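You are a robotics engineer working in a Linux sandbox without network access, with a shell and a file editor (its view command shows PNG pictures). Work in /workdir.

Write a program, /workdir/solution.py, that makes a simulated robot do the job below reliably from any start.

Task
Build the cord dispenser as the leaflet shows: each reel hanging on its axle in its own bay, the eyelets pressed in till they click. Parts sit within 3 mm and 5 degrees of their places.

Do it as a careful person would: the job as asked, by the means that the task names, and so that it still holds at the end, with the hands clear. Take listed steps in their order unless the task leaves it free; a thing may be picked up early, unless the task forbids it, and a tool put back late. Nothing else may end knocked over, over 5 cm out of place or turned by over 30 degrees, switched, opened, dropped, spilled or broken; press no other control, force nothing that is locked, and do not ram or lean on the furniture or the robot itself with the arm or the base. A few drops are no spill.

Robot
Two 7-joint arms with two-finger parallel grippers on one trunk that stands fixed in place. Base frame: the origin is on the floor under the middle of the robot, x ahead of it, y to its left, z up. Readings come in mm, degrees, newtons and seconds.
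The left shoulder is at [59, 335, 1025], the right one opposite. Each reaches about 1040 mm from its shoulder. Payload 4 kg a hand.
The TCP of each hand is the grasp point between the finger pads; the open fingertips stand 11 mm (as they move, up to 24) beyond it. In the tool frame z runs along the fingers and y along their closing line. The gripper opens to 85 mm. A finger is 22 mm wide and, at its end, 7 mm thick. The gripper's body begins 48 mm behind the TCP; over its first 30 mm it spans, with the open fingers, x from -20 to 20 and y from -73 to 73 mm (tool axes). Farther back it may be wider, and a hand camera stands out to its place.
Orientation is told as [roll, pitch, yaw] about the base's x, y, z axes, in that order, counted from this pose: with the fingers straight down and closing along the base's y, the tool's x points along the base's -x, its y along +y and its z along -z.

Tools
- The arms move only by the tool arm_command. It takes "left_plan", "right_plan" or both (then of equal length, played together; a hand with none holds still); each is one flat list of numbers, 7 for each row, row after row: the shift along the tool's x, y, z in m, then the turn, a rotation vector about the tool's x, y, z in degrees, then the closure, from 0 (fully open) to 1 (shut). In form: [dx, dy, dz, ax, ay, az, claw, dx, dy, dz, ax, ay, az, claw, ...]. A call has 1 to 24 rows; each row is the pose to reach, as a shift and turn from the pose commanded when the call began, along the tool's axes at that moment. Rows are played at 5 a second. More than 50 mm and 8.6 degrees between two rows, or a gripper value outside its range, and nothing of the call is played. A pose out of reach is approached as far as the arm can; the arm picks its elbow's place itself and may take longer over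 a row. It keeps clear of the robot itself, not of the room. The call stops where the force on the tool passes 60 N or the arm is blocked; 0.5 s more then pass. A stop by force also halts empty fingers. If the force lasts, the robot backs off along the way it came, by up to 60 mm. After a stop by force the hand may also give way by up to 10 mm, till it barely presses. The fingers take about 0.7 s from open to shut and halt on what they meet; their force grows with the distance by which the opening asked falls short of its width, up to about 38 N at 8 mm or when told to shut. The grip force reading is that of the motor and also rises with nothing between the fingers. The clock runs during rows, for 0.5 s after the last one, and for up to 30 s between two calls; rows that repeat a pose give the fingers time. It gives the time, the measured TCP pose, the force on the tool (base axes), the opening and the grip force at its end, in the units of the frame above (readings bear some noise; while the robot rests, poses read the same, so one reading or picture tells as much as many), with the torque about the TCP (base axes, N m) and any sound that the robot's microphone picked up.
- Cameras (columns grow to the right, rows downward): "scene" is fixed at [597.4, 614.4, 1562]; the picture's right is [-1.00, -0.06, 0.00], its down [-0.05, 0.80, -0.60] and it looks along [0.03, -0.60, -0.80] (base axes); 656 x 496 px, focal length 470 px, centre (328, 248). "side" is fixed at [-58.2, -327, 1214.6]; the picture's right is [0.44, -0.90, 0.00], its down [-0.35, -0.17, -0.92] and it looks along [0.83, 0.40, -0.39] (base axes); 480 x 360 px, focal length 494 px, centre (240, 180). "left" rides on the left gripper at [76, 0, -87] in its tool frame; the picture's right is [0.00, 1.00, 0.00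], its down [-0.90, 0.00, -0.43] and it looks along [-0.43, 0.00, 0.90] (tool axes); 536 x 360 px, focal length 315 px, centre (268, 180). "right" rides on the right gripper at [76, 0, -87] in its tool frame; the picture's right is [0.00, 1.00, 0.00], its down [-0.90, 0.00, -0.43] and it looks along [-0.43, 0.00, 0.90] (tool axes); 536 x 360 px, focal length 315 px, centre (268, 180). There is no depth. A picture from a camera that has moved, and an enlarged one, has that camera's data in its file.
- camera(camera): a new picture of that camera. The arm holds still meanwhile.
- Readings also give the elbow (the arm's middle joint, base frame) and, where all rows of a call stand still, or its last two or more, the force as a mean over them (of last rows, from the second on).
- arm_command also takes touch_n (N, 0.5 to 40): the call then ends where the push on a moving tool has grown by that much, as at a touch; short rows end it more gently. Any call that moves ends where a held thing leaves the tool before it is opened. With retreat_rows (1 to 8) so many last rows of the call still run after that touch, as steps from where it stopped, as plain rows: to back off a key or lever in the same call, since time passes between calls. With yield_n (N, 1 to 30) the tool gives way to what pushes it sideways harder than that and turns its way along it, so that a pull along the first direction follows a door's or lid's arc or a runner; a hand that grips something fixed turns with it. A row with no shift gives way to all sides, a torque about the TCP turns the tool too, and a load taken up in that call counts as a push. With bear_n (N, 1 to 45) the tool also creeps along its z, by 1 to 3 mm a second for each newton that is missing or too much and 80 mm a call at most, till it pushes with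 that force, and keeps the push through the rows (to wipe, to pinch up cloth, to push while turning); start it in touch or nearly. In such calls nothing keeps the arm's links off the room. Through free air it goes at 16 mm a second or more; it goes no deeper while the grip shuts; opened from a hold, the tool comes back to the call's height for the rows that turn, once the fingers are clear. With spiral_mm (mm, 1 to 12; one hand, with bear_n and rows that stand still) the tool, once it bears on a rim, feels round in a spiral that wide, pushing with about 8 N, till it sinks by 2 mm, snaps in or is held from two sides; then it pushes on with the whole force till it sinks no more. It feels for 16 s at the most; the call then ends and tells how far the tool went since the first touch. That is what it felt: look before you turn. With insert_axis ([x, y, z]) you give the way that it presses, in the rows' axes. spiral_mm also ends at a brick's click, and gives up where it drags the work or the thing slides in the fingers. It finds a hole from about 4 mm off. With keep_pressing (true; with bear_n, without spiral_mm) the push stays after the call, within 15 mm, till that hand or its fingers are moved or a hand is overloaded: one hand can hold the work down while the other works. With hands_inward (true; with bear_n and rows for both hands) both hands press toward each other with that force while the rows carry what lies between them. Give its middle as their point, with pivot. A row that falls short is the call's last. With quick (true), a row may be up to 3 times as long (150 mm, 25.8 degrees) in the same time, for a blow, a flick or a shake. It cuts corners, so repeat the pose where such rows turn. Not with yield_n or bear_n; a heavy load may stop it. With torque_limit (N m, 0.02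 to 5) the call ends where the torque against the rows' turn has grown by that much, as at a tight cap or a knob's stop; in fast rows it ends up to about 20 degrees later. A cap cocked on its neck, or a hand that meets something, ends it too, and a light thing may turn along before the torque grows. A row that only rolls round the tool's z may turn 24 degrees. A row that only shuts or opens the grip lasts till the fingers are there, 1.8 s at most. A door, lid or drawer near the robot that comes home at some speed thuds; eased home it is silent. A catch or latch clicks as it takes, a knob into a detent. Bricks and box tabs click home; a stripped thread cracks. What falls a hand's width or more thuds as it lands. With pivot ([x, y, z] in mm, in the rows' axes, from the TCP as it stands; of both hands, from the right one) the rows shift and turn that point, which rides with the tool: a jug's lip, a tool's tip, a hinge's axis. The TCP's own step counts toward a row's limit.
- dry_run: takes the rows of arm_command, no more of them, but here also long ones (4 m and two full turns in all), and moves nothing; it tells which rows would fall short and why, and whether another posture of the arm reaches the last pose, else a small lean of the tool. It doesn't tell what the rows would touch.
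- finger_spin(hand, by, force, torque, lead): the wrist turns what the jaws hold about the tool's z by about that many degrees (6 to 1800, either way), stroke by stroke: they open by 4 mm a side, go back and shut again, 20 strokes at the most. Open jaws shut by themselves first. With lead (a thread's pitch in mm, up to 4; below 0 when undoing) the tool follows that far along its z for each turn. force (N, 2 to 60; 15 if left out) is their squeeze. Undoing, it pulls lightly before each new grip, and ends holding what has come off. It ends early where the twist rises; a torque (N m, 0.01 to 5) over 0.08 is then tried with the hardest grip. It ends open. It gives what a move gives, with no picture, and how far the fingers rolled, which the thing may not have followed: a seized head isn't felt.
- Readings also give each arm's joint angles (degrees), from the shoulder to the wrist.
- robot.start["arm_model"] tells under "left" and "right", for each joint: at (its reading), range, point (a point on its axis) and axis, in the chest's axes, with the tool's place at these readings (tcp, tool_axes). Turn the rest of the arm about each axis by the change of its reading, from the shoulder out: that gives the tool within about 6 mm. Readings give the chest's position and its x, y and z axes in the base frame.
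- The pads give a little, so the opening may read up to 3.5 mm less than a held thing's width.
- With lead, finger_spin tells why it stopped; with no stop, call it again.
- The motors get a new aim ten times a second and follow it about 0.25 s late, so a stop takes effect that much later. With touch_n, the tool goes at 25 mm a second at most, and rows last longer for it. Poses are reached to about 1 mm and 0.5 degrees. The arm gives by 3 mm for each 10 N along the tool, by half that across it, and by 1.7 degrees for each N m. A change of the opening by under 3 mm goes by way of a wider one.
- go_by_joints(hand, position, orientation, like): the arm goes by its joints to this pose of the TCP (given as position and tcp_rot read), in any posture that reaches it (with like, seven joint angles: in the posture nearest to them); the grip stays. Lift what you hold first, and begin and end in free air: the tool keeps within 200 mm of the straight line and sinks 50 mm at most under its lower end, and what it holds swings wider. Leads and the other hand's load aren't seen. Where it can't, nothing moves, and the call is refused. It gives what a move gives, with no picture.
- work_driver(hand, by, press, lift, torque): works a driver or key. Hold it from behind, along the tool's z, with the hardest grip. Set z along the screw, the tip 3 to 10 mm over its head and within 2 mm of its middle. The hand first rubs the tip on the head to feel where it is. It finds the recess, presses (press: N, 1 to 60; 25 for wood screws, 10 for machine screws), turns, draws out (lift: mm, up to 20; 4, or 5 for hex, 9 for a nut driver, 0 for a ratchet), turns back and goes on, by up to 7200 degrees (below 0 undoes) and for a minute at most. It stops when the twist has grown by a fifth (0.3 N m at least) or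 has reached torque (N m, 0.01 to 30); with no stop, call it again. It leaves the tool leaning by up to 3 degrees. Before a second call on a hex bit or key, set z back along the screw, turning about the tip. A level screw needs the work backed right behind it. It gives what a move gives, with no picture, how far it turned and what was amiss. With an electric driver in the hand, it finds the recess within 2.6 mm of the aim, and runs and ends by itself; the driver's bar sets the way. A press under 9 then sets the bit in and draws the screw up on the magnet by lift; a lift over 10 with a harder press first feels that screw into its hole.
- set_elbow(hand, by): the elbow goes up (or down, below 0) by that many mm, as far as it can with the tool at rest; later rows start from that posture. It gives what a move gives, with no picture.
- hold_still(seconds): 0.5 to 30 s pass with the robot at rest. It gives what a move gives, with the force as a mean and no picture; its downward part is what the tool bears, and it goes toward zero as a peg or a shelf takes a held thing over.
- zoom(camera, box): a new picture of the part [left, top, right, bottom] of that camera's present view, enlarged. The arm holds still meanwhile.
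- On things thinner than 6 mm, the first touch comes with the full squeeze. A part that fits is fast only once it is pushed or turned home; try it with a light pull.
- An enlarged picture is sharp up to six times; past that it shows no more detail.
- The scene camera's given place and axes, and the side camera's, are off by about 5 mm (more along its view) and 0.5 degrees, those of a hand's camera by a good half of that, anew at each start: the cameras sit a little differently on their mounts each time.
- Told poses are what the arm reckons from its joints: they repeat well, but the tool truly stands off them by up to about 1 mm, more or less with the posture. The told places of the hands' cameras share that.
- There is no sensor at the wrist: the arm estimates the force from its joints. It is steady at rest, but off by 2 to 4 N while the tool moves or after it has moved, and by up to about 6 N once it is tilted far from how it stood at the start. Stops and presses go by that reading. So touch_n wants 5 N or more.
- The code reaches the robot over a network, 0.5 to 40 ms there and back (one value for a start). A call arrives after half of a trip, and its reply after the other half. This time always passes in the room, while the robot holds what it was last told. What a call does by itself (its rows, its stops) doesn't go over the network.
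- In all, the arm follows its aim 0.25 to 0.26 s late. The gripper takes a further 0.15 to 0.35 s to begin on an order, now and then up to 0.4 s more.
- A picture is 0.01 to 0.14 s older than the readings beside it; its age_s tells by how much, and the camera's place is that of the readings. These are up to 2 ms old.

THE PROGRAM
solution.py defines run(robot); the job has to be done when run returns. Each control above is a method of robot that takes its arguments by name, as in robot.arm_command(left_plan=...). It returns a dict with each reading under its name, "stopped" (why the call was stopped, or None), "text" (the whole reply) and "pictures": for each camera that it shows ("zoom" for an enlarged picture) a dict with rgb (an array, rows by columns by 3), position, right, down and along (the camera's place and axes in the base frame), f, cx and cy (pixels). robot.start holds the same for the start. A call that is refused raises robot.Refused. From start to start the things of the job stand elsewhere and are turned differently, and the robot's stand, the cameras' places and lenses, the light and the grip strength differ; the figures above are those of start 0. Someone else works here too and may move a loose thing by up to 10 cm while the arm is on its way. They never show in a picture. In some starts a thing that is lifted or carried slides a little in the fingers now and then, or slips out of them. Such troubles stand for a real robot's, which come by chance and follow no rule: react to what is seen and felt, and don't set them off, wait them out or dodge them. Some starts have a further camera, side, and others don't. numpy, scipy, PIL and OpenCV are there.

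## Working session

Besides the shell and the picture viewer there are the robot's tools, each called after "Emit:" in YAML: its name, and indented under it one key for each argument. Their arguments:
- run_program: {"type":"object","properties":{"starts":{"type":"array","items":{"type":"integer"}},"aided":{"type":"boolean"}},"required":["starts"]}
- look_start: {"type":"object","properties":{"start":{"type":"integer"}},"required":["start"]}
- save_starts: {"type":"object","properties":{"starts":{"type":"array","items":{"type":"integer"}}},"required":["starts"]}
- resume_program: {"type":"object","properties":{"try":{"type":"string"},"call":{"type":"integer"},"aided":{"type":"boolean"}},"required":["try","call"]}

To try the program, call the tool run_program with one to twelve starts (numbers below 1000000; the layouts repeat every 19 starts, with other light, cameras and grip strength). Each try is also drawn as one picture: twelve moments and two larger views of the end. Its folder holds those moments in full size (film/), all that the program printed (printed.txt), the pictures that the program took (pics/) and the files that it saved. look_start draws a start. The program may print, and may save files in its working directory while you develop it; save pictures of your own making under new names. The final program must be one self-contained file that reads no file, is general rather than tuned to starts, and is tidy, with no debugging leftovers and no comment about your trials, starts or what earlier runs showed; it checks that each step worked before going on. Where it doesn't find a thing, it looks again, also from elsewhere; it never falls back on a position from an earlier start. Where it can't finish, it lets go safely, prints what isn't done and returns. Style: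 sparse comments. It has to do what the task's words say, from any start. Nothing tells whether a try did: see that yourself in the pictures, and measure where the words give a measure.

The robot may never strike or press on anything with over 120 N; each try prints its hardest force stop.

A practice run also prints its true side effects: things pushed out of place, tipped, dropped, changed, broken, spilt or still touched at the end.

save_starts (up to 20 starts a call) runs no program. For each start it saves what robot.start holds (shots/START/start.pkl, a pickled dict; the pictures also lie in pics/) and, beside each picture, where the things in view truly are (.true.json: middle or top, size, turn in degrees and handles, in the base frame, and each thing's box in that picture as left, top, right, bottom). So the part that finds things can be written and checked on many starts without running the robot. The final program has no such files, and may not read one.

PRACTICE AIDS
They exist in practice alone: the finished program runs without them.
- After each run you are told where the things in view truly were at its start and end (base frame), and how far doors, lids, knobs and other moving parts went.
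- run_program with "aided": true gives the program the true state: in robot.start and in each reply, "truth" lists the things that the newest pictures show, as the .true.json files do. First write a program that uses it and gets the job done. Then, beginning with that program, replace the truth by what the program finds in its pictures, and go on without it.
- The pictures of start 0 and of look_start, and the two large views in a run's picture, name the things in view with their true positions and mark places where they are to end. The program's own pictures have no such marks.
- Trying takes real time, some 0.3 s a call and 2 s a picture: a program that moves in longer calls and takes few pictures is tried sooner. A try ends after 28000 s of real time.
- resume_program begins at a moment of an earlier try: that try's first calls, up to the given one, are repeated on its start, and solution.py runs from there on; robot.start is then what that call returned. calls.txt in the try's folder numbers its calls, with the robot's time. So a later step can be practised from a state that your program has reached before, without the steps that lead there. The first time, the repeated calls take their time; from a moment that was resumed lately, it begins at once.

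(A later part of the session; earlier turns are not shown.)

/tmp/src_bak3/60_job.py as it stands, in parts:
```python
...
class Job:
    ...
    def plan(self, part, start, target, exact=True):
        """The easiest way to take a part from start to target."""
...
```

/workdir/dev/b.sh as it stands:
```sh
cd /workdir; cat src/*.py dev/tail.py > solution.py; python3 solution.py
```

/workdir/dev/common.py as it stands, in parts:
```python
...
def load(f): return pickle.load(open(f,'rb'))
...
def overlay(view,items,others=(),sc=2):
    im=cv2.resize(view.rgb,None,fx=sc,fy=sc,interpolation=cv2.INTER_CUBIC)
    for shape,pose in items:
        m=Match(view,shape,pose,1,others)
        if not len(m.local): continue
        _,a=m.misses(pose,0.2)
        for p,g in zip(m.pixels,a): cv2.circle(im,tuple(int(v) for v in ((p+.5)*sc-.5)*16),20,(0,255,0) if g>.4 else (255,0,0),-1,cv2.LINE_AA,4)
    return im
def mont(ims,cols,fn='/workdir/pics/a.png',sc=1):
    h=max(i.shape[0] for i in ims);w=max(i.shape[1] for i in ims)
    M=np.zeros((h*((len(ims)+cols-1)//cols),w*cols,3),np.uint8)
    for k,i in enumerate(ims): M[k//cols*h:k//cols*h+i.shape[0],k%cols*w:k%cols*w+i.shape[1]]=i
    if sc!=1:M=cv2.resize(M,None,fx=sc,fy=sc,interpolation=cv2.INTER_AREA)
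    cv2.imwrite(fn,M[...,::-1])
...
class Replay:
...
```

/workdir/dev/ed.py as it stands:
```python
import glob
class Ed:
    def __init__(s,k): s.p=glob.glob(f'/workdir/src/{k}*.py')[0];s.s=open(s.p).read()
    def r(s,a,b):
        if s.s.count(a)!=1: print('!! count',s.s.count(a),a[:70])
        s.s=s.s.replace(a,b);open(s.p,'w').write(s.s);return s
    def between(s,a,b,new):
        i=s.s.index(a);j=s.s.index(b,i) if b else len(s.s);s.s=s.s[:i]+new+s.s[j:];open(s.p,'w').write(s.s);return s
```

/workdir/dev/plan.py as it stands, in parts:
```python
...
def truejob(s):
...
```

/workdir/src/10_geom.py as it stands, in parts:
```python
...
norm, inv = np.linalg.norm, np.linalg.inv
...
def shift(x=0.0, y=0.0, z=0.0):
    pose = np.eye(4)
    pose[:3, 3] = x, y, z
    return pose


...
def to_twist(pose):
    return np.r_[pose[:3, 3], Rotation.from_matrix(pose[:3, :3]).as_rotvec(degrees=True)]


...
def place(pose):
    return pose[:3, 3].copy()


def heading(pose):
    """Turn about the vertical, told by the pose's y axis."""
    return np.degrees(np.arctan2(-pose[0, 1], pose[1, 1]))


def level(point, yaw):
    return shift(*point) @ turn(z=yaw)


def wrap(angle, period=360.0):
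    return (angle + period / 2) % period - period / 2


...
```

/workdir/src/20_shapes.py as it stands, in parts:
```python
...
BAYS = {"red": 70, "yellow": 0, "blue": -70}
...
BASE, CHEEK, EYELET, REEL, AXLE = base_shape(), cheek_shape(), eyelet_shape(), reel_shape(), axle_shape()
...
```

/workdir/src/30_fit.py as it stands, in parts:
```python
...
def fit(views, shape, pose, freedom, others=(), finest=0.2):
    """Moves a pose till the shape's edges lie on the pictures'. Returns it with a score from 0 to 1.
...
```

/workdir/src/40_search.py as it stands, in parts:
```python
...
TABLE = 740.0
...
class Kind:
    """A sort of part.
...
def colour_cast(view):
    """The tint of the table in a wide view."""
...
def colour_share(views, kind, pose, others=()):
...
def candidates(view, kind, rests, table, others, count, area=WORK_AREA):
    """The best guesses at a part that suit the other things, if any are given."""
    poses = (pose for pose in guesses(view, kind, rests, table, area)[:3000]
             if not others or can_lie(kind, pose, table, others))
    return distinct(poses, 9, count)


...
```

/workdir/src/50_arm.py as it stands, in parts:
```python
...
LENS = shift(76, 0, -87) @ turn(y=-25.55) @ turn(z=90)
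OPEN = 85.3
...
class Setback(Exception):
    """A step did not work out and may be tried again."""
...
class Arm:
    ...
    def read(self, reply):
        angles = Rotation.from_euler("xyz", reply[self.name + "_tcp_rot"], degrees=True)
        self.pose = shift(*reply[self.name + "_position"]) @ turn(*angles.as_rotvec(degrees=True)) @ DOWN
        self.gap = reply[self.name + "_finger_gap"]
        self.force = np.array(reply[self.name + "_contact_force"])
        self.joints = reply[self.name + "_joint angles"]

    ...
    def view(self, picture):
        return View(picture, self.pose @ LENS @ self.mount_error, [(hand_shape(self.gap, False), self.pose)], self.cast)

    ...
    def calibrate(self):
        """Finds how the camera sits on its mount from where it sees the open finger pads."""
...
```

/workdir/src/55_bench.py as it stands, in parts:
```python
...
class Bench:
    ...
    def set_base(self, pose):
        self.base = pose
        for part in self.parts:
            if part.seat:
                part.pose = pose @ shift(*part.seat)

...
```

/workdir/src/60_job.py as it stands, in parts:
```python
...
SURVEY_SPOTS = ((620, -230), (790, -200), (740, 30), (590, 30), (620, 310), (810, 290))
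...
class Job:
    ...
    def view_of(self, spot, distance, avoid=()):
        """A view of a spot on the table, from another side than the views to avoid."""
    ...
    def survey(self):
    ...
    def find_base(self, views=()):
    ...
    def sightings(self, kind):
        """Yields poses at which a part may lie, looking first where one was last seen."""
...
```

View /workdir/pics/a.png

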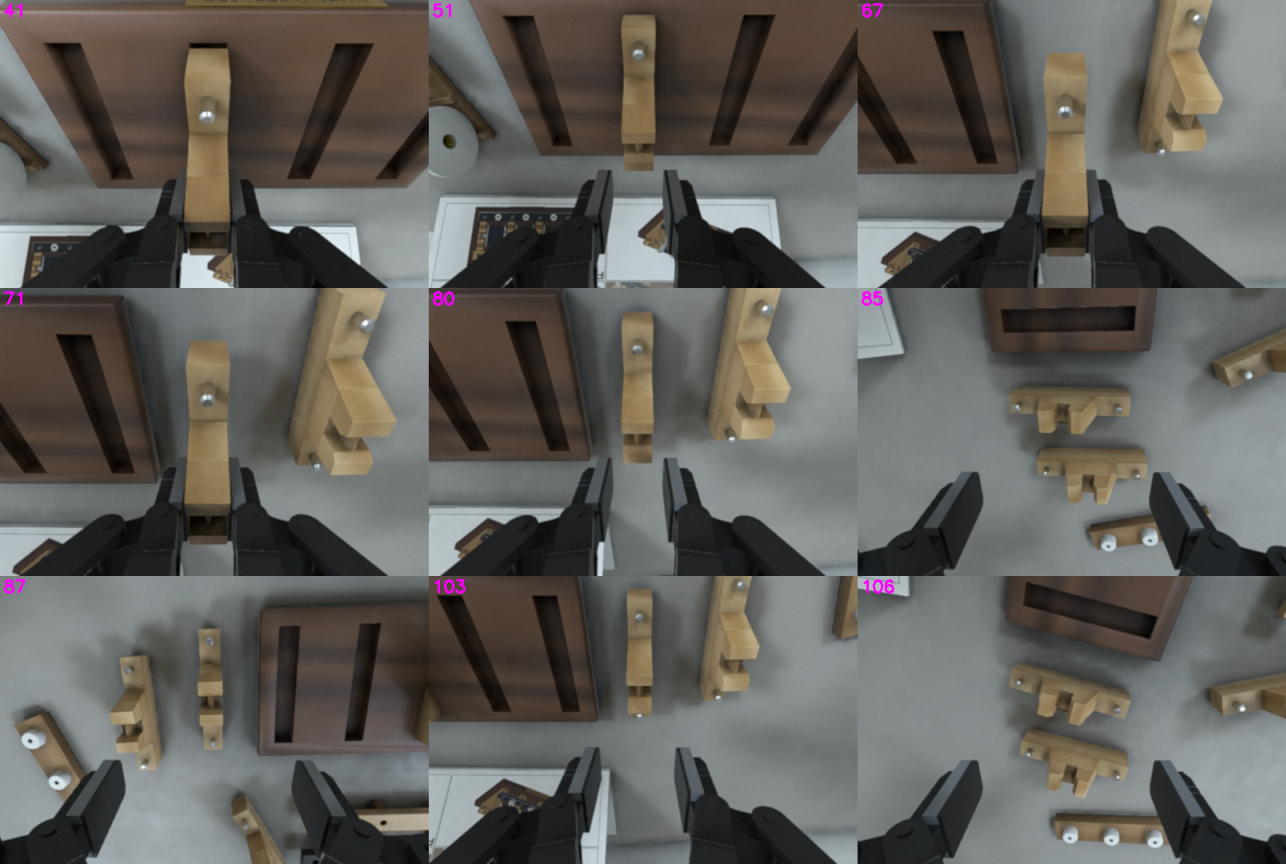

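```bash
cd /workdir && cat runs/019_start210/pics/014_right.json; echo; cat dev/surv.py; cat src/30_fit.py; sed -n 1,135p src/40_search.py
```

```text
{"position": [691.0, 90.4, 1094.8], "right": [0.9324, -0.3043, 0.1949], "down": [-0.346, -0.9071, 0.2394], "along": [0.1039, -0.2906, -0.9512], "f": 315.3, "cx": 268.0, "cy": 180.0, "age_s": 0.08}
__name__='x'
import sys;A=sys.argv[1:];sys.argv=sys.argv[:1]
exec(open('/workdir/dev/plan.py').read())
for d in A:
    sc={}
    def dbg(*a):
        if a[0]=='found': sc.setdefault(a[1][:3],[]).append(a[2])
        if a[0]=='find base': sc['base']=[a[1]]
    V=allviews(d);V=[V[i] for i in sorted(V)[:6]];r=Replay('/workdir/runs/'+d);job=Job(r);it=iter(V);job.view_of=lambda *a:next(it);job.search=lambda n:0
    t0=time.time();job.survey();tj=truejob(int(d.split('start')[1])%19).bench;b=job.bench
    err=[min([norm(place(p.pose)-place(q.pose)) for p in b.parts if p.name==q.name],default=999) for q in tj.parts]
    pts=apply(b.base,[(-70,y,z) for y in range(-30,31,5) for z in range(2,19,2)])
    lab=[round(float(max(sample(v,colour_map(v,"brass"),p).reshape(13,-1).max(1).mean() for v in V if unit(apply(inv(b.base),place(v.pose))+70*X)[0]<-.1)),2) for p in (pts,pts+90*b.base[:3,1])]
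    print(d,len(b.parts),'err',round(max(err),1),[q.name for q,e in zip(tj.parts,err) if e>5],'head',round(heading(b.base)-heading(tj.base),1),'label',lab,' '.join(f'{k}{min(v):.2f}' for k,v in sc.items()),round(time.time()-t0),flush=True)

# ---------------------------------------------------------------- matching shapes to pictures

class View:
    """A picture, its camera's pose, and the (shape, pose) pairs that stand before the lens."""

    def __init__(self, picture, pose, screens=(), cast=(0, 0)):
        self.rgb = np.asarray(picture["rgb"])
        self.image = cv2.GaussianBlur(np.log(self.rgb.astype(np.float32) + 40) * 130, (0, 0), 0.8)
        self.pose, self.screens, self.cast, self.maps = pose, list(screens), cast, {}
        self.f, self.centre = picture["f"], np.array([picture["cx"], picture["cy"]]) - 0.5
        self.size = np.array(self.rgb.shape[1::-1])

    def project(self, points):
        local = (points - self.pose[:3, 3]) @ self.pose[:3, :3]
        return self.centre + self.f * local[..., :2] / np.maximum(local[..., 2:], 1.0)

    def shows(self, pixels, border=3):
        return ((pixels > border) & (pixels < self.size - 1 - border)).all(-1)

    def hidden(self, points, others=()):
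        hidden = np.zeros(len(points), bool)
        for shape, pose in [*self.screens, *others]:
            back = inv(pose)
            hidden |= shape.hides(apply(back, points), apply(back, place(self.pose)), 0.3)
        return hidden

    def steps(self, pixels, along, reach):
        """Offsets and strengths of the six strongest colour steps across each edge point."""
        across = np.column_stack([-along[:, 1], along[:, 0]])
        offsets = np.arange(-reach - 2, reach + 3)
        profile = 0
        for slide in (-2, -1, 0, 1, 2):
            at = ((pixels + slide * along)[:, None] + offsets[:, None] * across[:, None]).astype(np.float32)
            profile = profile + cv2.remap(self.image, at, None, cv2.INTER_LINEAR,
                                          borderMode=cv2.BORDER_REPLICATE) / 5
        change = (profile[:, 2:] - profile[:, :-2]) / 2
        grey = change.mean(2)
        slope = np.sqrt(grey ** 2 + 3 * ((change - grey[..., None]) ** 2).sum(2))
        before, here, after = slope[:, :-2], slope[:, 1:-1], slope[:, 2:]
        strength = np.where((here >= before) & (here > after) & (here > 1.2), here, 0)
        exact = offsets[2:-2] + 0.5 * (after - before) / np.maximum(2 * here - before - after, 1e-3)
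        best = np.argsort(-strength, 1)[:, :6]
        strength = np.take_along_axis(strength, best, 1)
        return np.where(strength > 0, np.take_along_axis(exact, best, 1), 1e3), strength


class Match:
    """The edges of a shape at a pose, paired with the colour steps near them in one view."""

    def __init__(self, view, shape, pose, reach, others):
        eye = place(view.pose)
        local, tangents, trust = shape.edges(apply(inv(pose), eye))
        points = apply(pose, local)
        pixels = view.project(points)
        along = view.project(apply(pose, local + tangents)) - pixels
        scale = view.f / np.maximum((points - eye) @ view.pose[:3, 2], 1.0)
        keep = view.shows(pixels) & (norm(along, axis=1) > 0.25 * scale) & ~view.hidden(points, others)
        self.view, self.local, self.pixels = view, local[keep], pixels[keep]
        self.trust, self.scale = trust[keep], scale[keep]
        along = unit(along[keep])
        self.across = np.column_stack([-along[:, 1], along[:, 0]])
        if keep.any():
            span = int(np.clip(reach * np.median(self.scale), 3, 110))
            self.offsets, strength = view.steps(self.pixels, along, span)
            self.merit = strength ** 2 / (strength ** 2 + 9) * np.sqrt(
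                strength / np.maximum(strength.max(1, keepdims=True), 1e-6))

    def drift(self, pose):
        return ((self.view.project(apply(pose, self.local)) - self.pixels) * self.across).sum(1)

    def misses(self, pose, slack):
        """For each point, the way in mm to its likeliest step and how well that step agrees."""
        miss = (self.offsets - self.drift(pose)[:, None]) / self.scale[:, None]
        slack = np.maximum(slack, 0.8 / self.scale) + 0.5 * (1 - self.trust)
        agree = self.merit * np.exp(-0.5 * (miss / slack[:, None]) ** 2)
        best = agree.argmax(1)[:, None]
        return np.take_along_axis(miss, best, 1)[:, 0], np.take_along_axis(agree, best, 1)[:, 0]

    def slopes(self, pose):
        moved = np.column_stack([self.drift(pose @ nudge) for nudge in NUDGES])
        return (moved - self.drift(pose)[:, None]) / (0.01 * self.scale[:, None])

    def votes(self, pose, twists, slack):
        """How well each of many small moves of the pose would agree with the steps."""
        bins = np.arange(-40, 41) * slack / 2
        misses = (self.offsets / self.scale[:, None])[..., None] - bins
        table = (self.merit[..., None] * np.exp(-0.5 * np.minimum((misses / slack) ** 2, 50))).max(1)
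        index = np.clip(np.rint(self.slopes(pose) @ twists.T * 2 / slack) + 40, 0, 80).astype(int)
        return self.trust @ np.take_along_axis(table, index, 1)


NUDGES = [from_twist(row) for row in 0.01 * np.eye(6)]
SCATTER = np.vstack([np.zeros(6), np.random.default_rng(0).normal(size=(2500, 6))])


def rating(agree, trust, across):
    """How well edges agree, from 0 to 1: overall, and those of the direction that agrees least."""
    overall, angles = agree @ trust / (trust.sum() + 3), np.arange(8) * np.pi / 8
    weights = trust[:, None] * (across @ np.array([np.cos(angles), np.sin(angles)])) ** 8
    return np.sqrt(overall * np.min((agree @ weights + 1.5 * overall) / (weights.sum(0) + 1.5)))


def fit(views, shape, pose, freedom, others=(), finest=0.2):
    """Moves a pose till the shape's edges lie on the pictures'. Returns it with a score from 0 to 1.

    freedom tells how far the pose may plausibly be off, along and about its own axes.
    """
    start, freedom = pose, np.maximum(freedom, 1e-4)
    stiffness = np.diag(1 / freedom ** 2)
    levers = np.sqrt((shape.points ** 2).sum(1).mean() - (shape.points ** 2).mean(0))
    spread = np.hypot(freedom[:3].max(), (np.radians(freedom[3:]) * levers).max())
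    for stage, slack in enumerate(np.geomspace(max(spread / 3, 0.5), finest, 4)[[0, 0, 1, 2, 3]]):
        matches = [Match(view, shape, pose, 3 * slack if stage else 3 * spread, others) for view in views]
        matches = [m for m in matches if len(m.local) > 5]
        if not matches:
            return start, 0.0
        if stage == 0:
            votes = sum(m.votes(pose, SCATTER * freedom, slack) for m in matches)
            pose = pose @ from_twist(freedom * SCATTER[np.argmax(votes * (1 - 0.004 * (SCATTER ** 2).sum(1)))])
            continue
        trust = np.concatenate([m.trust for m in matches])
        noise = np.concatenate([np.hypot(slack, 0.5 / m.scale) for m in matches])
        slopes = np.vstack([m.slopes(pose) for m in matches])
        for _ in range(4):
            miss, agree = (np.concatenate(c) for c in zip(*(m.misses(pose, slack) for m in matches)))
            weighted = slopes.T * (agree * trust / noise ** 2)
            pull = weighted @ miss - stiffness @ to_twist(inv(start) @ pose)
            pose = pose @ from_twist(np.linalg.solve(weighted @ slopes + stiffness, pull))
    return pose, rating(agree, trust, np.vstack([m.across for m in matches]))


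# ---------------------------------------------------------------- finding parts anywhere in a picture

TABLE = 740.0
WORK_AREA = np.array([[440, -440], [990, 550]])

# Middle and spread of log(red / green), log(green / blue) and log(green), counted from the table's grey.
COLOURS = {
    "beech": ((0.17, 0.31, -0.15), (0.10, 0.16, 0.8)),
    "wood": ((0.25, 0.22, -0.7), (0.18, 0.24, 1.3)),
    "black": ((-0.04, -0.06, -1.3), (0.12, 0.13, 0.85)),
    "white": ((-0.02, -0.03, 0.5), (0.10, 0.10, 0.5)),
    "steel": ((-0.02, -0.03, 0.15), (0.10, 0.10, 0.7)),
    "brass": ((0.3, 1.1, -0.4), (0.2, 0.55, 1.0)),
    "red": ((1.1, -0.1, -1.1), (0.55, 0.3, 1.0)),
    "yellow": ((0.14, 1.4, -0.1), (0.17, 0.7, 0.8)),
    "blue": ((-0.48, -0.7, -0.7), (0.33, 0.4, 0.9)),
}


def lies_like(a, b, within):
    """Whether two poses have the same side up and the same height."""
    return abs(a[2, 3] - b[2, 3]) < within and norm([*abs(a[2, :2]) - abs(b[2, :2]), a[2, 2] - b[2, 2]]) < 0.15


class Kind:
    """A sort of part.

    good is the score that shows it to be there, and home its height over the table as it is laid out.
    flat are the turns about its x and y with which it can lie by itself, propped those with which it may lean.
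    """

    def __init__(self, name, shape, colour, good, home=0, flat=(), propped=()):
        self.name, self.shape, self.colour, self.good = name, shape, colour, good
        self.axis = {REEL: Y, AXLE: Y, EYELET: Z}.get(shape, 0 * Z)
        self.telling = np.r_[1, 1, 1, 1 - self.axis]
        self.size = np.ptp(shape.corners, axis=0)
        inner = shape.corners.min(0) + self.size * np.random.default_rng(1).random((600, 3))
        self.inner = inner[(shape.distance(inner) < -2) & ((inner[:, 2] > 0) | (shape is not EYELET))][:28]
        self.rests = [shift(z=home)] + [self.resting(angles, 0) for angles in flat]
        self.odd_rests = [self.resting(angles, 0) for angles in propped] + [
            self.resting(angles, height) for angles in {(0, 0), *flat} for height in (12, 22, 36, 50)]

    def resting(self, angles, height):
        return shift(z=height - apply(turn(*angles), self.shape.skin)[:, 2].min()) @ turn(*angles)

    def centred(self, rest):
        return shift(*-apply(rest, self.inner).mean(0)[:2]) @ rest

    def yaws(self, rest):
        """Turns about the vertical that between them cover all the looks of a rest."""
        if abs(rest[2, :3] @ self.axis) > 0.999:
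            return [0]
        return np.arange(0, 180 if abs(rest[2, 2]) > 0.999 else 360, np.clip(600 / self.size.max(), 2.5, 15))

    def paint(self, pose, eye):
        """Points that show the part's colour."""
        if self.shape is AXLE:
            return apply(pose, self.inner * (0.5, 1, 0.5))
        if self.shape is not REEL:
            return apply(pose, self.inner)
        sight = apply(inv(pose), eye)
        away = np.clip(-5 * sight[1] / (norm(sight[::2]) + 1), -16, 16)
        spread = (0.2, 0.6 - abs(away) / 32, 0.2)
        return apply(pose, self.inner * spread + 22 * unit(sight * (1, 0, 1)) + away * Y)

    def plainest(self, pose, table):
        """The most upright of the poses that look the same, set exactly on a rest if it nearly has one."""
        if self.axis.any():
            up = np.roll(self.axis, 1)
            angle = np.arctan2(pose[2, :3] @ np.cross(self.axis, up), pose[2, :3] @ up)
            pose = pose @ turn(*np.degrees(angle) * self.axis)
        if self.shape is TIE_RAIL and pose[2, 2] < 0:
            pose = pose @ shift(z=10) @ turn(y=180)
        nearest = np.abs(pose[2, :3]).argmax()
        tilt = np.cross(pose[:3, nearest] * np.sign(pose[2, nearest]), Z) @ pose[:3, :3]
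        if norm(tilt) < 0.12 and norm(np.cross(tilt, self.shape.corners), axis=1).max() < 2:
            pose = pose @ turn(*np.degrees(tilt))
            for rest in self.rests:
                if lies_like(shift(z=table) @ rest, pose, 2.5):
                    pose[2, 3] = table + rest[2, 3]
        return shift(z=max(0, table - apply(pose, self.shape.skin)[:, 2].min())) @ pose


KINDS = {kind.name: kind for kind in [
    Kind("cheek", CHEEK, "beech", 0.42, 0, [(90, 0)], [(25, 0), (45, 0), (62, 0), (76, 0), (105, 0), (0, 10)]),
    Kind("tie rail", TIE_RAIL, "beech", 0.45, 12, [(0, 0), (0, 90)], [(6, 0), (14, 0), (25, 0), (0, 35)]),
    Kind("guide rail", GUIDE_RAIL, "black", 0.42, 12, [(0, 0), (0, 90), (0, 180)], [(6, 0), (14, 0), (25, 0), (0, 35)]),
    Kind("eyelet", EYELET, "white", 0.42, 13.7, [(0, 0), (0, 64), (0, 90), (180, 0)], [(130, 0)]),
    Kind("axle", AXLE, "steel", 0.38, 21, [(0, 0)], [(12, 0), (25, 0), (45, 0)]),
    *(Kind(colour + " reel", REEL, colour, 0.42, 36, [(0, 0), (90, 0)], [(11, 0), (25, 0), (50, 0), (75, 0)])
      for colour in BAYS)]}


def grid(low, high, step, z):
    return np.stack(np.meshgrid(*(np.arange(a, b, step) for a, b in zip(low, high)), [z]), -1).reshape(-1, 3)


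def log_colours(view):
    red, green, blue = np.log(cv2.GaussianBlur(view.rgb.astype(np.float32), (0, 0), 1) + 8).transpose(2, 0, 1)
    return np.dstack([red - green, green - blue, green])


def sample(view, image, points, outside=0.0):
    pixels = view.project(points)
    index = np.clip(np.rint(pixels), 0, view.size - 1).astype(int)
    return np.where(view.shows(pixels, 0), image[index[..., 1], index[..., 0]], outside)


def colour_cast(view):
    """The tint of the table in a wide view."""
    points = grid(*WORK_AREA, 10, TABLE)
    points = points[view.shows(view.project(points)) & ~view.hidden(points)]
    colours = np.column_stack([sample(view, layer, points) for layer in log_colours(view).transpose(2, 0, 1)])
    tints = colours[colours[:, 2] > np.percentile(colours[:, 2], 30), :2]
    common = tints[np.argmax((norm(tints[:, None] - tints[::7], axis=2) < 0.03).sum(1))]
    return np.median(tints[norm(tints - common, axis=1) < 0.05], 0)


def colour_map(view, colour):
    """For each pixel, how much it looks like the colour, from 0 to 1."""
    if colour not in view.maps:
        colours = log_colours(view) - (*view.cast, 0)
        grey = colours[(norm(colours[..., :2], axis=2) < 0.07) & (colours[..., 2] > 4.3), 2]
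        colours[..., 2] -= np.clip(np.median(grey), 4.7, 5.25) if grey.size else 5.0
        middle, spread = COLOURS[colour]
        glare, stands_out = np.interp(view.rgb.max(2), (220, 255), (0, 0.4))[..., None] * LEVEL, 1
        if width := {"steel": 12, "white": 26}.get(colour):
            ridge = ndimage.white_tophat(colours[..., 2], int(width * view.f / (view.pose[2, 3] - TABLE)) + 2)
            stands_out, spread = np.clip(ridge / 0.08 - 0.4, 0, 1), spread * (1 + 3 * glare)
        view.maps[colour] = stands_out / (1 + (((colours - middle * (1 - glare)) / spread) ** 2).sum(2) ** 3)
    return view.maps[colour]


def edge_maps(view):
```

```bash
cd /workdir && cat >> dev/common.py <<'EOF'
def cleanviews(d,n=10):
    """views of a run without log, from pics/"""
    global dbg
    _d=dbg;dbg=lambda *a:None
    def pic(f):
        p=json.load(open(f[:-4]+'.json'));p['rgb']=cv2.imread(f)[...,::-1].copy()
        T=shift(*p['position']);u,_,vt=np.linalg.svd(np.column_stack([p[k] for k in('right','down','along')]));T[:3,:3]=u@vt
        return p,T@inv(LENS)
    F=sorted(glob.glob(f'/workdir/runs/{d}/pics/*.png'));A={};V={}
    for k,name in enumerate(('left','right')):
        a=A[name]=Arm.__new__(Arm);a.mount_error=np.eye(4);a.gap=OPEN;a.cast=(0,0)
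        p,a.pose=pic(f'/workdir/runs/{d}/pics/000_{name}.png');a.cast=colour_cast(a.view(p))
        it=iter([pic(f'/workdir/runs/{d}/pics/{2*k+j:03d}_zoom.png')[0] for j in(1,2)]);a.look=lambda *x:a.view(next(it));a.calibrate()
    dbg=_d
    for f in F:
        i,c=os.path.basename(f)[:-4].split('_')
        if int(i)>4 and c in A and len(V)<n:
            a=A[c];p,a.pose=pic(f);V[int(i)]=a.view(p)
    return V
EOF
cat > dev/fb.py <<'EOF'
exec(open('/workdir/dev/common.py').read())
for d in sys.argv[1:]:
    d=os.path.basename(d);V=list(cleanviews(d,6).values());views=V[2:4];kind=Kind('base',BASE,'wood',.5)
    poses=[level(place(g),wrap(heading(g),180)) for v in views for g in candidates(v,kind,kind.rests,TABLE,(),6)]
    R=sorted((fit(views,BASE,p,(3,3,5,.1,.1,1)) for p in poses),key=second)[::-1]
    p=R[0][0]
    print(d,place(p).round(),[round(float(s),2) for _,s in R[:4]],'shifted',[round(float(fit(views,BASE,p@shift(0,y),(3,3,5,.1,.1,1))[1]),2) for y in(-70,70)],flush=True)
if len(sys.argv)==2: mont([overlay(v,[(BASE,p)],sc=1) for v in views],2)
EOF
timeout 550 python3 dev/fb.py runs/019_* runs/016_* 2>&1 | tail -30
```

```text
019_start200 [760.  33. 739.] [0.84, 0.84, 0.84, 0.84] shifted [0.64, 0.57]
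019_start201 [708.  49. 739.] [0.73, 0.73, 0.54, 0.54] shifted [0.53, 0.54]
019_start202 [736.  37. 737.] [0.76, 0.76, 0.6, 0.55] shifted [0.55, 0.61]
019_start203 [761.  14. 736.] [0.66, 0.66, 0.5, 0.5] shifted [0.51, 0.49]
019_start204 [746.  27. 737.] [0.82, 0.82, 0.63, 0.63] shifted [0.63, 0.6]
019_start205 [733.  42. 738.] [0.82, 0.82, 0.59, 0.59] shifted [0.59, 0.58]
019_start206 [730.  32. 738.] [0.81, 0.81, 0.6, 0.6] shifted [0.6, 0.56]
019_start207 [735.  36. 737.] [0.84, 0.84, 0.6, 0.56] shifted [0.56, 0.6]
019_start208 [748.  23. 738.] [0.82, 0.82, 0.67, 0.66] shifted [0.67, 0.58]
019_start209 [717.  19. 738.] [0.74, 0.74, 0.74, 0.74] shifted [0.56, 0.5]
019_start210 [768. 107. 740.] [0.78, 0.78, 0.77, 0.77] shifted [0.77, 0.73]
019_start211 [765.  41. 737.] [0.83, 0.83, 0.83, 0.6] shifted [0.6, 0.58]
016_start100 [740.  28. 737.] [0.7, 0.69, 0.69, 0.57] shifted [0.57, 0.52]
016_start101 [728.  26. 738.] [0.73, 0.73, 0.73, 0.57] shifted [0.57, 0.53]
016_start102 [724.  45. 738.] [0.78, 0.78, 0.59, 0.59] shifted [0.58, 0.59]
016_start103 [766.  32. 737.] [0.83, 0.83, 0.59, 0.59] shifted [0.59, 0.52]
016_start104 [764.  50. 737.] [0.82, 0.82, 0.62, 0.62] shifted [0.59, 0.62]
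016_start105 [762.  32. 738.] [0.84, 0.84, 0.84, 0.84] shifted [0.67, 0.81]
016_start106 [707.  50. 738.] [0.79, 0.79, 0.62, 0.62] shifted [0.62, 0.55]
016_start107 [733.  37. 737.] [0.74, 0.74, 0.58, 0.52] shifted [0.52, 0.59]
016_start108 [763.  16. 737.] [0.76, 0.76, 0.76, 0.56] shifted [0.52, 0.56]
016_start109 [747.  27. 737.] [0.77, 0.77, 0.77, 0.54] shifted [0.54, 0.53]
016_start110 [732.  43. 737.] [0.8, 0.8, 0.61, 0.61] shifted [0.61, 0.59]
016_start111 [733.  29. 737.] [0.64, 0.64, 0.51, 0.5] shifted [0.5, 0.51]
```

```bash
cd /workdir && timeout 550 python3 dev/fb.py runs/019_start210 2>&1 | tail -30
```

```text
019_start210 [768. 107. 740.] [0.78, 0.78, 0.77, 0.77] shifted [0.77, 0.73]
```

View /workdir/pics/a.png

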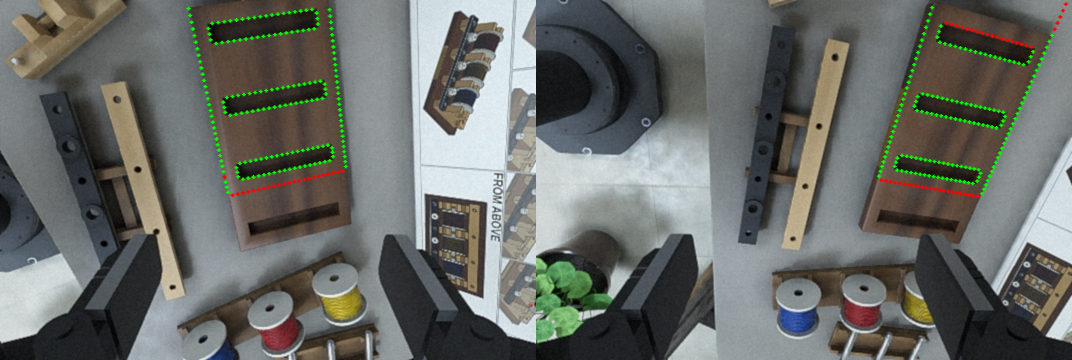

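```bash
cd /workdir && cat > dev/fb.py <<'EOF'
exec(open('/workdir/dev/common.py').read())
for d in sys.argv[1:]:
    d=os.path.basename(d);V=list(cleanviews(d,6).values());views=V[2:4];kind=Kind('base',BASE,'wood',.5)
    poses=[level(place(g),wrap(heading(g),180)) for v in views for g in candidates(v,kind,kind.rests,TABLE,(),6)]
    R=sorted((fit(views,BASE,p,(3,3,5,.1,.1,1)) for p in poses),key=second)[::-1]
    p=R[0][0]
    print(d,place(p).round(),'all',[round(float(fit(V,BASE,p@shift(0,y),(3,3,5,.1,.1,1))[1]),2) for y in(0,-70,70)],
      'each',[round(float(np.mean([fit([v],BASE,p@shift(0,y),(2,2,1,.1,.1,.5))[1] for v in V])),2) for y in(0,-70,70)],
      'col',[round(float(colour_share(V,kind,p@shift(0,y),())),2) for y in(0,-70,70)],flush=True)
EOF
timeout 570 python3 dev/fb.py runs/019_* runs/016_* 2>&1 | tail -30; grep -n "def colour_share" -A12 src/40_search.py
```

```text
019_start200 [760.  33. 739.] all [0.83, 0.66, 0.59] each [0.9, 0.57, 0.64] col [0.95, 0.75, 0.72]
019_start201 [708.  49. 739.] all [0.78, 0.59, 0.52] each [0.87, 0.55, 0.6] col [0.92, 0.69, 0.74]
019_start202 [736.  37. 737.] all [0.81, 0.63, 0.64] each [0.86, 0.67, 0.67] col [0.96, 0.75, 0.79]
019_start203 [761.  14. 736.] all [0.67, 0.55, 0.52] each [0.89, 0.69, 0.7] col [0.94, 0.75, 0.79]
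019_start204 [746.  27. 737.] all [0.68, 0.52, 0.59] each [0.9, 0.69, 0.71] col [0.96, 0.72, 0.8]
019_start205 [733.  42. 738.] all [0.83, 0.6, 0.6] each [0.9, 0.66, 0.66] col [0.93, 0.69, 0.75]
019_start206 [730.  32. 738.] all [0.76, 0.6, 0.58] each [0.88, 0.66, 0.64] col [0.93, 0.73, 0.87]
019_start207 [735.  36. 737.] all [0.75, 0.59, 0.56] each [0.91, 0.63, 0.69] col [0.92, 0.7, 0.81]
019_start208 [748.  23. 738.] all [0.76, 0.62, 0.59] each [0.89, 0.71, 0.7] col [0.95, 0.73, 0.77]
019_start209 [717.  19. 738.] all [0.73, 0.6, 0.52] each [0.9, 0.7, 0.65] col [0.95, 0.75, 0.72]
019_start210 [768. 107. 740.] all [0.43, 0.61, 0.29] each [0.76, 0.87, 0.58] col [0.74, 0.92, 0.71]
019_start211 [765.  41. 737.] all [0.85, 0.69, 0.62] each [0.91, 0.7, 0.67] col [0.94, 0.76, 0.77]
016_start100 [740.  28. 737.] all [0.75, 0.63, 0.59] each [0.89, 0.69, 0.67] col [0.95, 0.75, 0.77]
016_start101 [728.  26. 738.] all [0.63, 0.5, 0.49] each [0.84, 0.53, 0.63] col [0.96, 0.75, 0.8]
016_start102 [724.  45. 738.] all [0.83, 0.66, 0.61] each [0.9, 0.68, 0.66] col [0.94, 0.73, 0.77]
016_start103 [766.  32. 737.] all [0.75, 0.6, 0.56] each [0.87, 0.65, 0.67] col [0.96, 0.75, 0.76]
016_start104 [764.  50. 737.] all [0.63, 0.49, 0.44] each [0.88, 0.61, 0.7] col [0.94, 0.69, 0.81]
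016_start105 [762.  32. 738.] all [0.69, 0.6, 0.59] each [0.89, 0.72, 0.74] col [0.94, 0.71, 0.78]
016_start106 [707.  50. 738.] all [0.74, 0.62, 0.5] each [0.9, 0.7, 0.64] col [0.95, 0.76, 0.79]
016_start107 [733.  37. 737.] all [0.7, 0.51, 0.57] each [0.82, 0.63, 0.62] col [0.91, 0.67, 0.71]
016_start108 [763.  16. 737.] all [0.66, 0.46, 0.57] each [0.87, 0.62, 0.67] col [0.94, 0.72, 0.79]
016_start109 [747.  27. 737.] all [0.68, 0.57, 0.53] each [0.86, 0.64, 0.66] col [0.95, 0.7, 0.79]
016_start110 [732.  43. 737.] all [0.81, 0.59, 0.61] each [0.9, 0.68, 0.66] col [0.95, 0.72, 0.79]
016_start111 [733.  29. 737.] all [0.74, 0.59, 0.57] each [0.88, 0.69, 0.67] col [0.94, 0.77, 0.88]
147:def colour_share(views, kind, pose, others=()):
148-    shares = []
149-    for view in views:
150-        points = kind.paint(pose, place(view.pose))
151-        points = points[view.shows(view.project(points)) & ~view.hidden(points, others)]
152-        shares += list(sample(view, colour_map(view, kind.colour), points))
153-    return np.mean(shares) if shares else 0.0
154-
155-
156-def handiness(pose):
157-    """1 within easy reach of a shoulder; less farther off, where the leaflet's drawings may pass for parts."""
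158-    return np.interp(norm((pose[0, 3] - 59, abs(pose[1, 3]) - 335)), (820, 920), (1, 0.4))
159-
```

```bash
cd /workdir && cat > /tmp/e.py <<'EOF'
exec(open('dev/ed.py').read())
e=Ed(60)
e.r("self.find_base(views[2:4])","self.find_base(views[4:] + views[:4])")
e.between('    def find_base(','    def sightings(','''    def find_base(self, views=()):
        """Finds the base anywhere on the table, beginning with the last two of the views."""
        bench, views = self.bench, list(views)
        known, kind = bench.base is not None, Kind("base", bench.assembly, "wood", 0.5)
        facing, freedom = heading(bench.base) if known else 0, (3, 3, 1 if known else 5, 0.1, 0.1, 1)
        for spot in [*([place(bench.base)] * 2 if known else [None]), *SURVEY_SPOTS]:
            if spot is not None:
                views.append(self.view_of(spot, 340, views))
            poses = [level(place(guess), facing + wrap(heading(guess) - facing, 180))
                     for view in views[-2:] for guess in candidates(view, kind, kind.rests, bench.table, (), 6)]
            if known:
                poses = [bench.base] + [pose @ shift(0, y) for pose in poses for y in BAYS.values()]
            pose, score = max((fit(views[-2:], kind.shape, pose, freedom) for pose in poses),
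                              key=second, default=(None, 0))
            dbg('find base', score, pose is not None and to_twist(pose))
            if score > kind.good:
                # Most edges fit one bay off as well; all the views and the colour decide.
                pose = max((pose @ shift(0, y) for y in BAYS.values()),
                           key=lambda at: fit(views, kind.shape, at, freedom)[1] + colour_share(views, kind, at))
                if not known and abs(pose[2, 3] - bench.table) > 4:
                    bench.table = pose[2, 3]
                return bench.set_base(level((*pose[:2, 3], bench.table), heading(pose)))
        raise Setback("the base is not to be found")

''')
EOF
python3 /tmp/e.py; cat dev/plan.py | head -40; cat > dev/surv2.py <<'EOF'
__name__='x'
import sys;A=sys.argv[1:];sys.argv=sys.argv[:1]
exec(open('/workdir/dev/plan.py').read())
os.environ['N']='2';r=Replay('/workdir/runs/016_start100')
for d in A:
    sc={};d=os.path.basename(d)
    def dbg(*a):
        if a[0]=='found': sc.setdefault(a[1][:3],[]).append(a[2])
        if a[0]=='find base': sc['base']=[a[1]];sc['z']=[a[2][2]-740]
    V=list(cleanviews(d,6).values());job=Job(r);it=iter(V);job.view_of=lambda *a:next(it);job.search=lambda n:0
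    for a in job.arms: a.calibrate=lambda:0
    t0=time.time();job.survey();tj=truejob(int(d.split('start')[1])%19).bench;b=job.bench
    err=[min([norm(place(p.pose)-place(q.pose)) for p in b.parts if p.name==q.name],default=999) for q in tj.parts]
    print(d,len(b.parts),'err',round(max(err),1),[q.name for q,e in zip(tj.parts,err) if e>5],'base',round(norm(place(b.base)-place(tj.base)),1),round(heading(b.base)-heading(tj.base),1),' '.join(f'{k}{min(v):.2f}' for k,v in sc.items()),round(time.time()-t0),flush=True)
EOF
timeout 570 python3 dev/surv2.py runs/019_* 2>&1 | tail -14
```

```text
__name__='x'
exec(open('/workdir/dev/c2.py').read())
KN={'base':'base','cheek':'cheek','tie':'tie rail','guide':'guide rail','eyelet':'eyelet','axle':'axle','red':'red reel','yellow':'yellow reel','blue':'blue reel'}
def kname(n): return [v for k,v in KN.items() if k in n][0]
def truejob(s):
    st=load(f'shots/{s}/start.pkl');T={}
    for f in glob.glob(f'shots/{s}/pics/*.true.json'):
        t=json.load(open(f));t=t if isinstance(t,list) else t['things']
        for x in t: T[x['name'],tuple(x['centre'])]=x
    class R: start=st
    job=Job(R)
    for x in T.values():
        n=kname(x['name'])
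        if n=='base': job.bench.base=tpose(x)[1]
        else: job.bench.add(KINDS[n],tpose(x)[1])
    return job
def dry(job):
    out=[]
    def pick(part,plan,mounting=False):
        if not plan.arm: raise Setback
        job.arm=plan.arm;job.cur=part
        top=max(plan.arm.posture(raised(p@plan.grasp.pose,job.bench.table+100-p[2,3]+(28 if part.shape is REEL else 5)))[0] for p in (plan.start,plan.end))
        out.append(f"{plan.arm.name[0]}{plan.cost:.0f}/{norm(lean_of(plan.start@plan.grasp.pose)):.0f}"+('!%d'%top if top>728 else ''))
    job.pick=pick;job.search=lambda n:None;job.rearrange=lambda *a:False
    for n in STEPS:
        out.append('|')
        while job.bench.open_seats(n) and job.bench.loose(n):
            try:
                if 'reel' in n and job.bench.loose('axle'): job.fetch('axle',[job.bench.loose(n)[0].pose]);job.bench.parts.remove(job.cur)
                end=inv(job.bench.base)@job.fetch(n,[job.bench.base@shift(*s) for s in job.bench.open_seats(n)])
                job.bench.set_seat(job.cur,min(STEPS[n],key=lambda s:norm(s-place(end))))
            except Setback: out.append('XXX');job.bench.set_seat(job.bench.loose(n)[0],job.bench.open_seats(n)[0])
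    return ' '.join(out)
if len(sys.argv)>1 and sys.argv[1]=='go':
    def dbg(*a): pass
    for s in range(19):
        t0=time.time();job=truejob(s)
        if len(sys.argv)>2: job.bench.base=shift(*map(float,sys.argv[2:4]))@job.bench.base
        print(s,len(job.bench.parts),dry(job),round(time.time()-t0))
019_start200 12 err 999 ['axle', 'red reel', 'axle', 'yellow reel'] base 1.4 0.2 base0.84 z-1.50 che0.69 tie0.73 gui0.69 eye0.71 red0.51 yel0.50 blu0.66 axl0.48 36
019_start201 14 err 999 ['yellow reel'] base 1.3 -0.4 base0.73 z-1.42 che0.70 tie0.70 gui0.75 eye0.65 red0.63 yel0.44 blu0.71 axl0.60 36
019_start202 13 err 999 ['red reel', 'yellow reel'] base 1.4 0.1 base0.76 z-2.59 che0.63 tie0.62 gui0.59 eye0.72 red0.53 yel0.48 blu0.63 axl0.56 34
019_start203 14 err 999 ['yellow reel'] base 1.8 0.3 base0.66 z-3.72 che0.66 tie0.77 gui0.78 eye0.67 red0.72 yel0.53 blu0.75 axl0.53 34
019_start204 15 err 4.0 [] base 1.9 0.5 base0.82 z-3.25 che0.72 tie0.75 gui0.72 eye0.79 red0.71 yel0.70 blu0.76 axl0.60 41
019_start205 15 err 1.9 [] base 0.8 0.2 base0.82 z-1.66 che0.69 tie0.70 gui0.70 eye0.69 red0.72 yel0.61 blu0.75 axl0.58 36
019_start206 15 err 4.1 [] base 2.0 0.2 base0.81 z-1.89 che0.63 tie0.76 gui0.68 eye0.68 red0.73 yel0.65 blu0.76 axl0.60 38
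019_start207 15 err 5.2 ['eyelet'] base 1.2 0.5 base0.84 z-2.88 che0.65 tie0.72 gui0.71 eye0.61 red0.67 yel0.63 blu0.68 axl0.66 29
019_start208 13 err 112.0 ['axle', 'axle'] base 2.5 0.1 base0.82 z-1.56 che0.62 tie0.66 gui0.64 eye0.66 red0.69 yel0.59 blu0.70 axl0.47 35
019_start209 14 err 54.1 ['axle', 'axle'] base 1.4 -0.1 base0.74 z-2.00 che0.69 tie0.78 gui0.76 eye0.72 red0.79 yel0.77 blu0.79 axl0.47 34
019_start210 14 err 53.5 ['axle'] base 1.0 -0.2 base0.78 z-0.28 che0.58 tie0.59 gui0.68 eye0.65 red0.61 yel0.61 blu0.59 axl0.50 30
019_start211 15 err 2.7 [] base 2.0 0.3 base0.83 z-2.68 che0.73 tie0.73 gui0.75 eye0.67 red0.77 yel0.68 blu0.76 axl0.66 34
```

```bash
cd /workdir && cat > /tmp/e.py <<'EOF'
exec(open('dev/ed.py').read())
e=Ed(60)
e.r("abs(pose[2, 3] - bench.table) > 4:\n                    bench.table = pose[2, 3]","abs(pose[2, 3] - bench.table) > 8:\n                    bench.table = pose[2, 3]")
EOF
python3 /tmp/e.py; sh dev/b.sh
```

```text
(no output)
```

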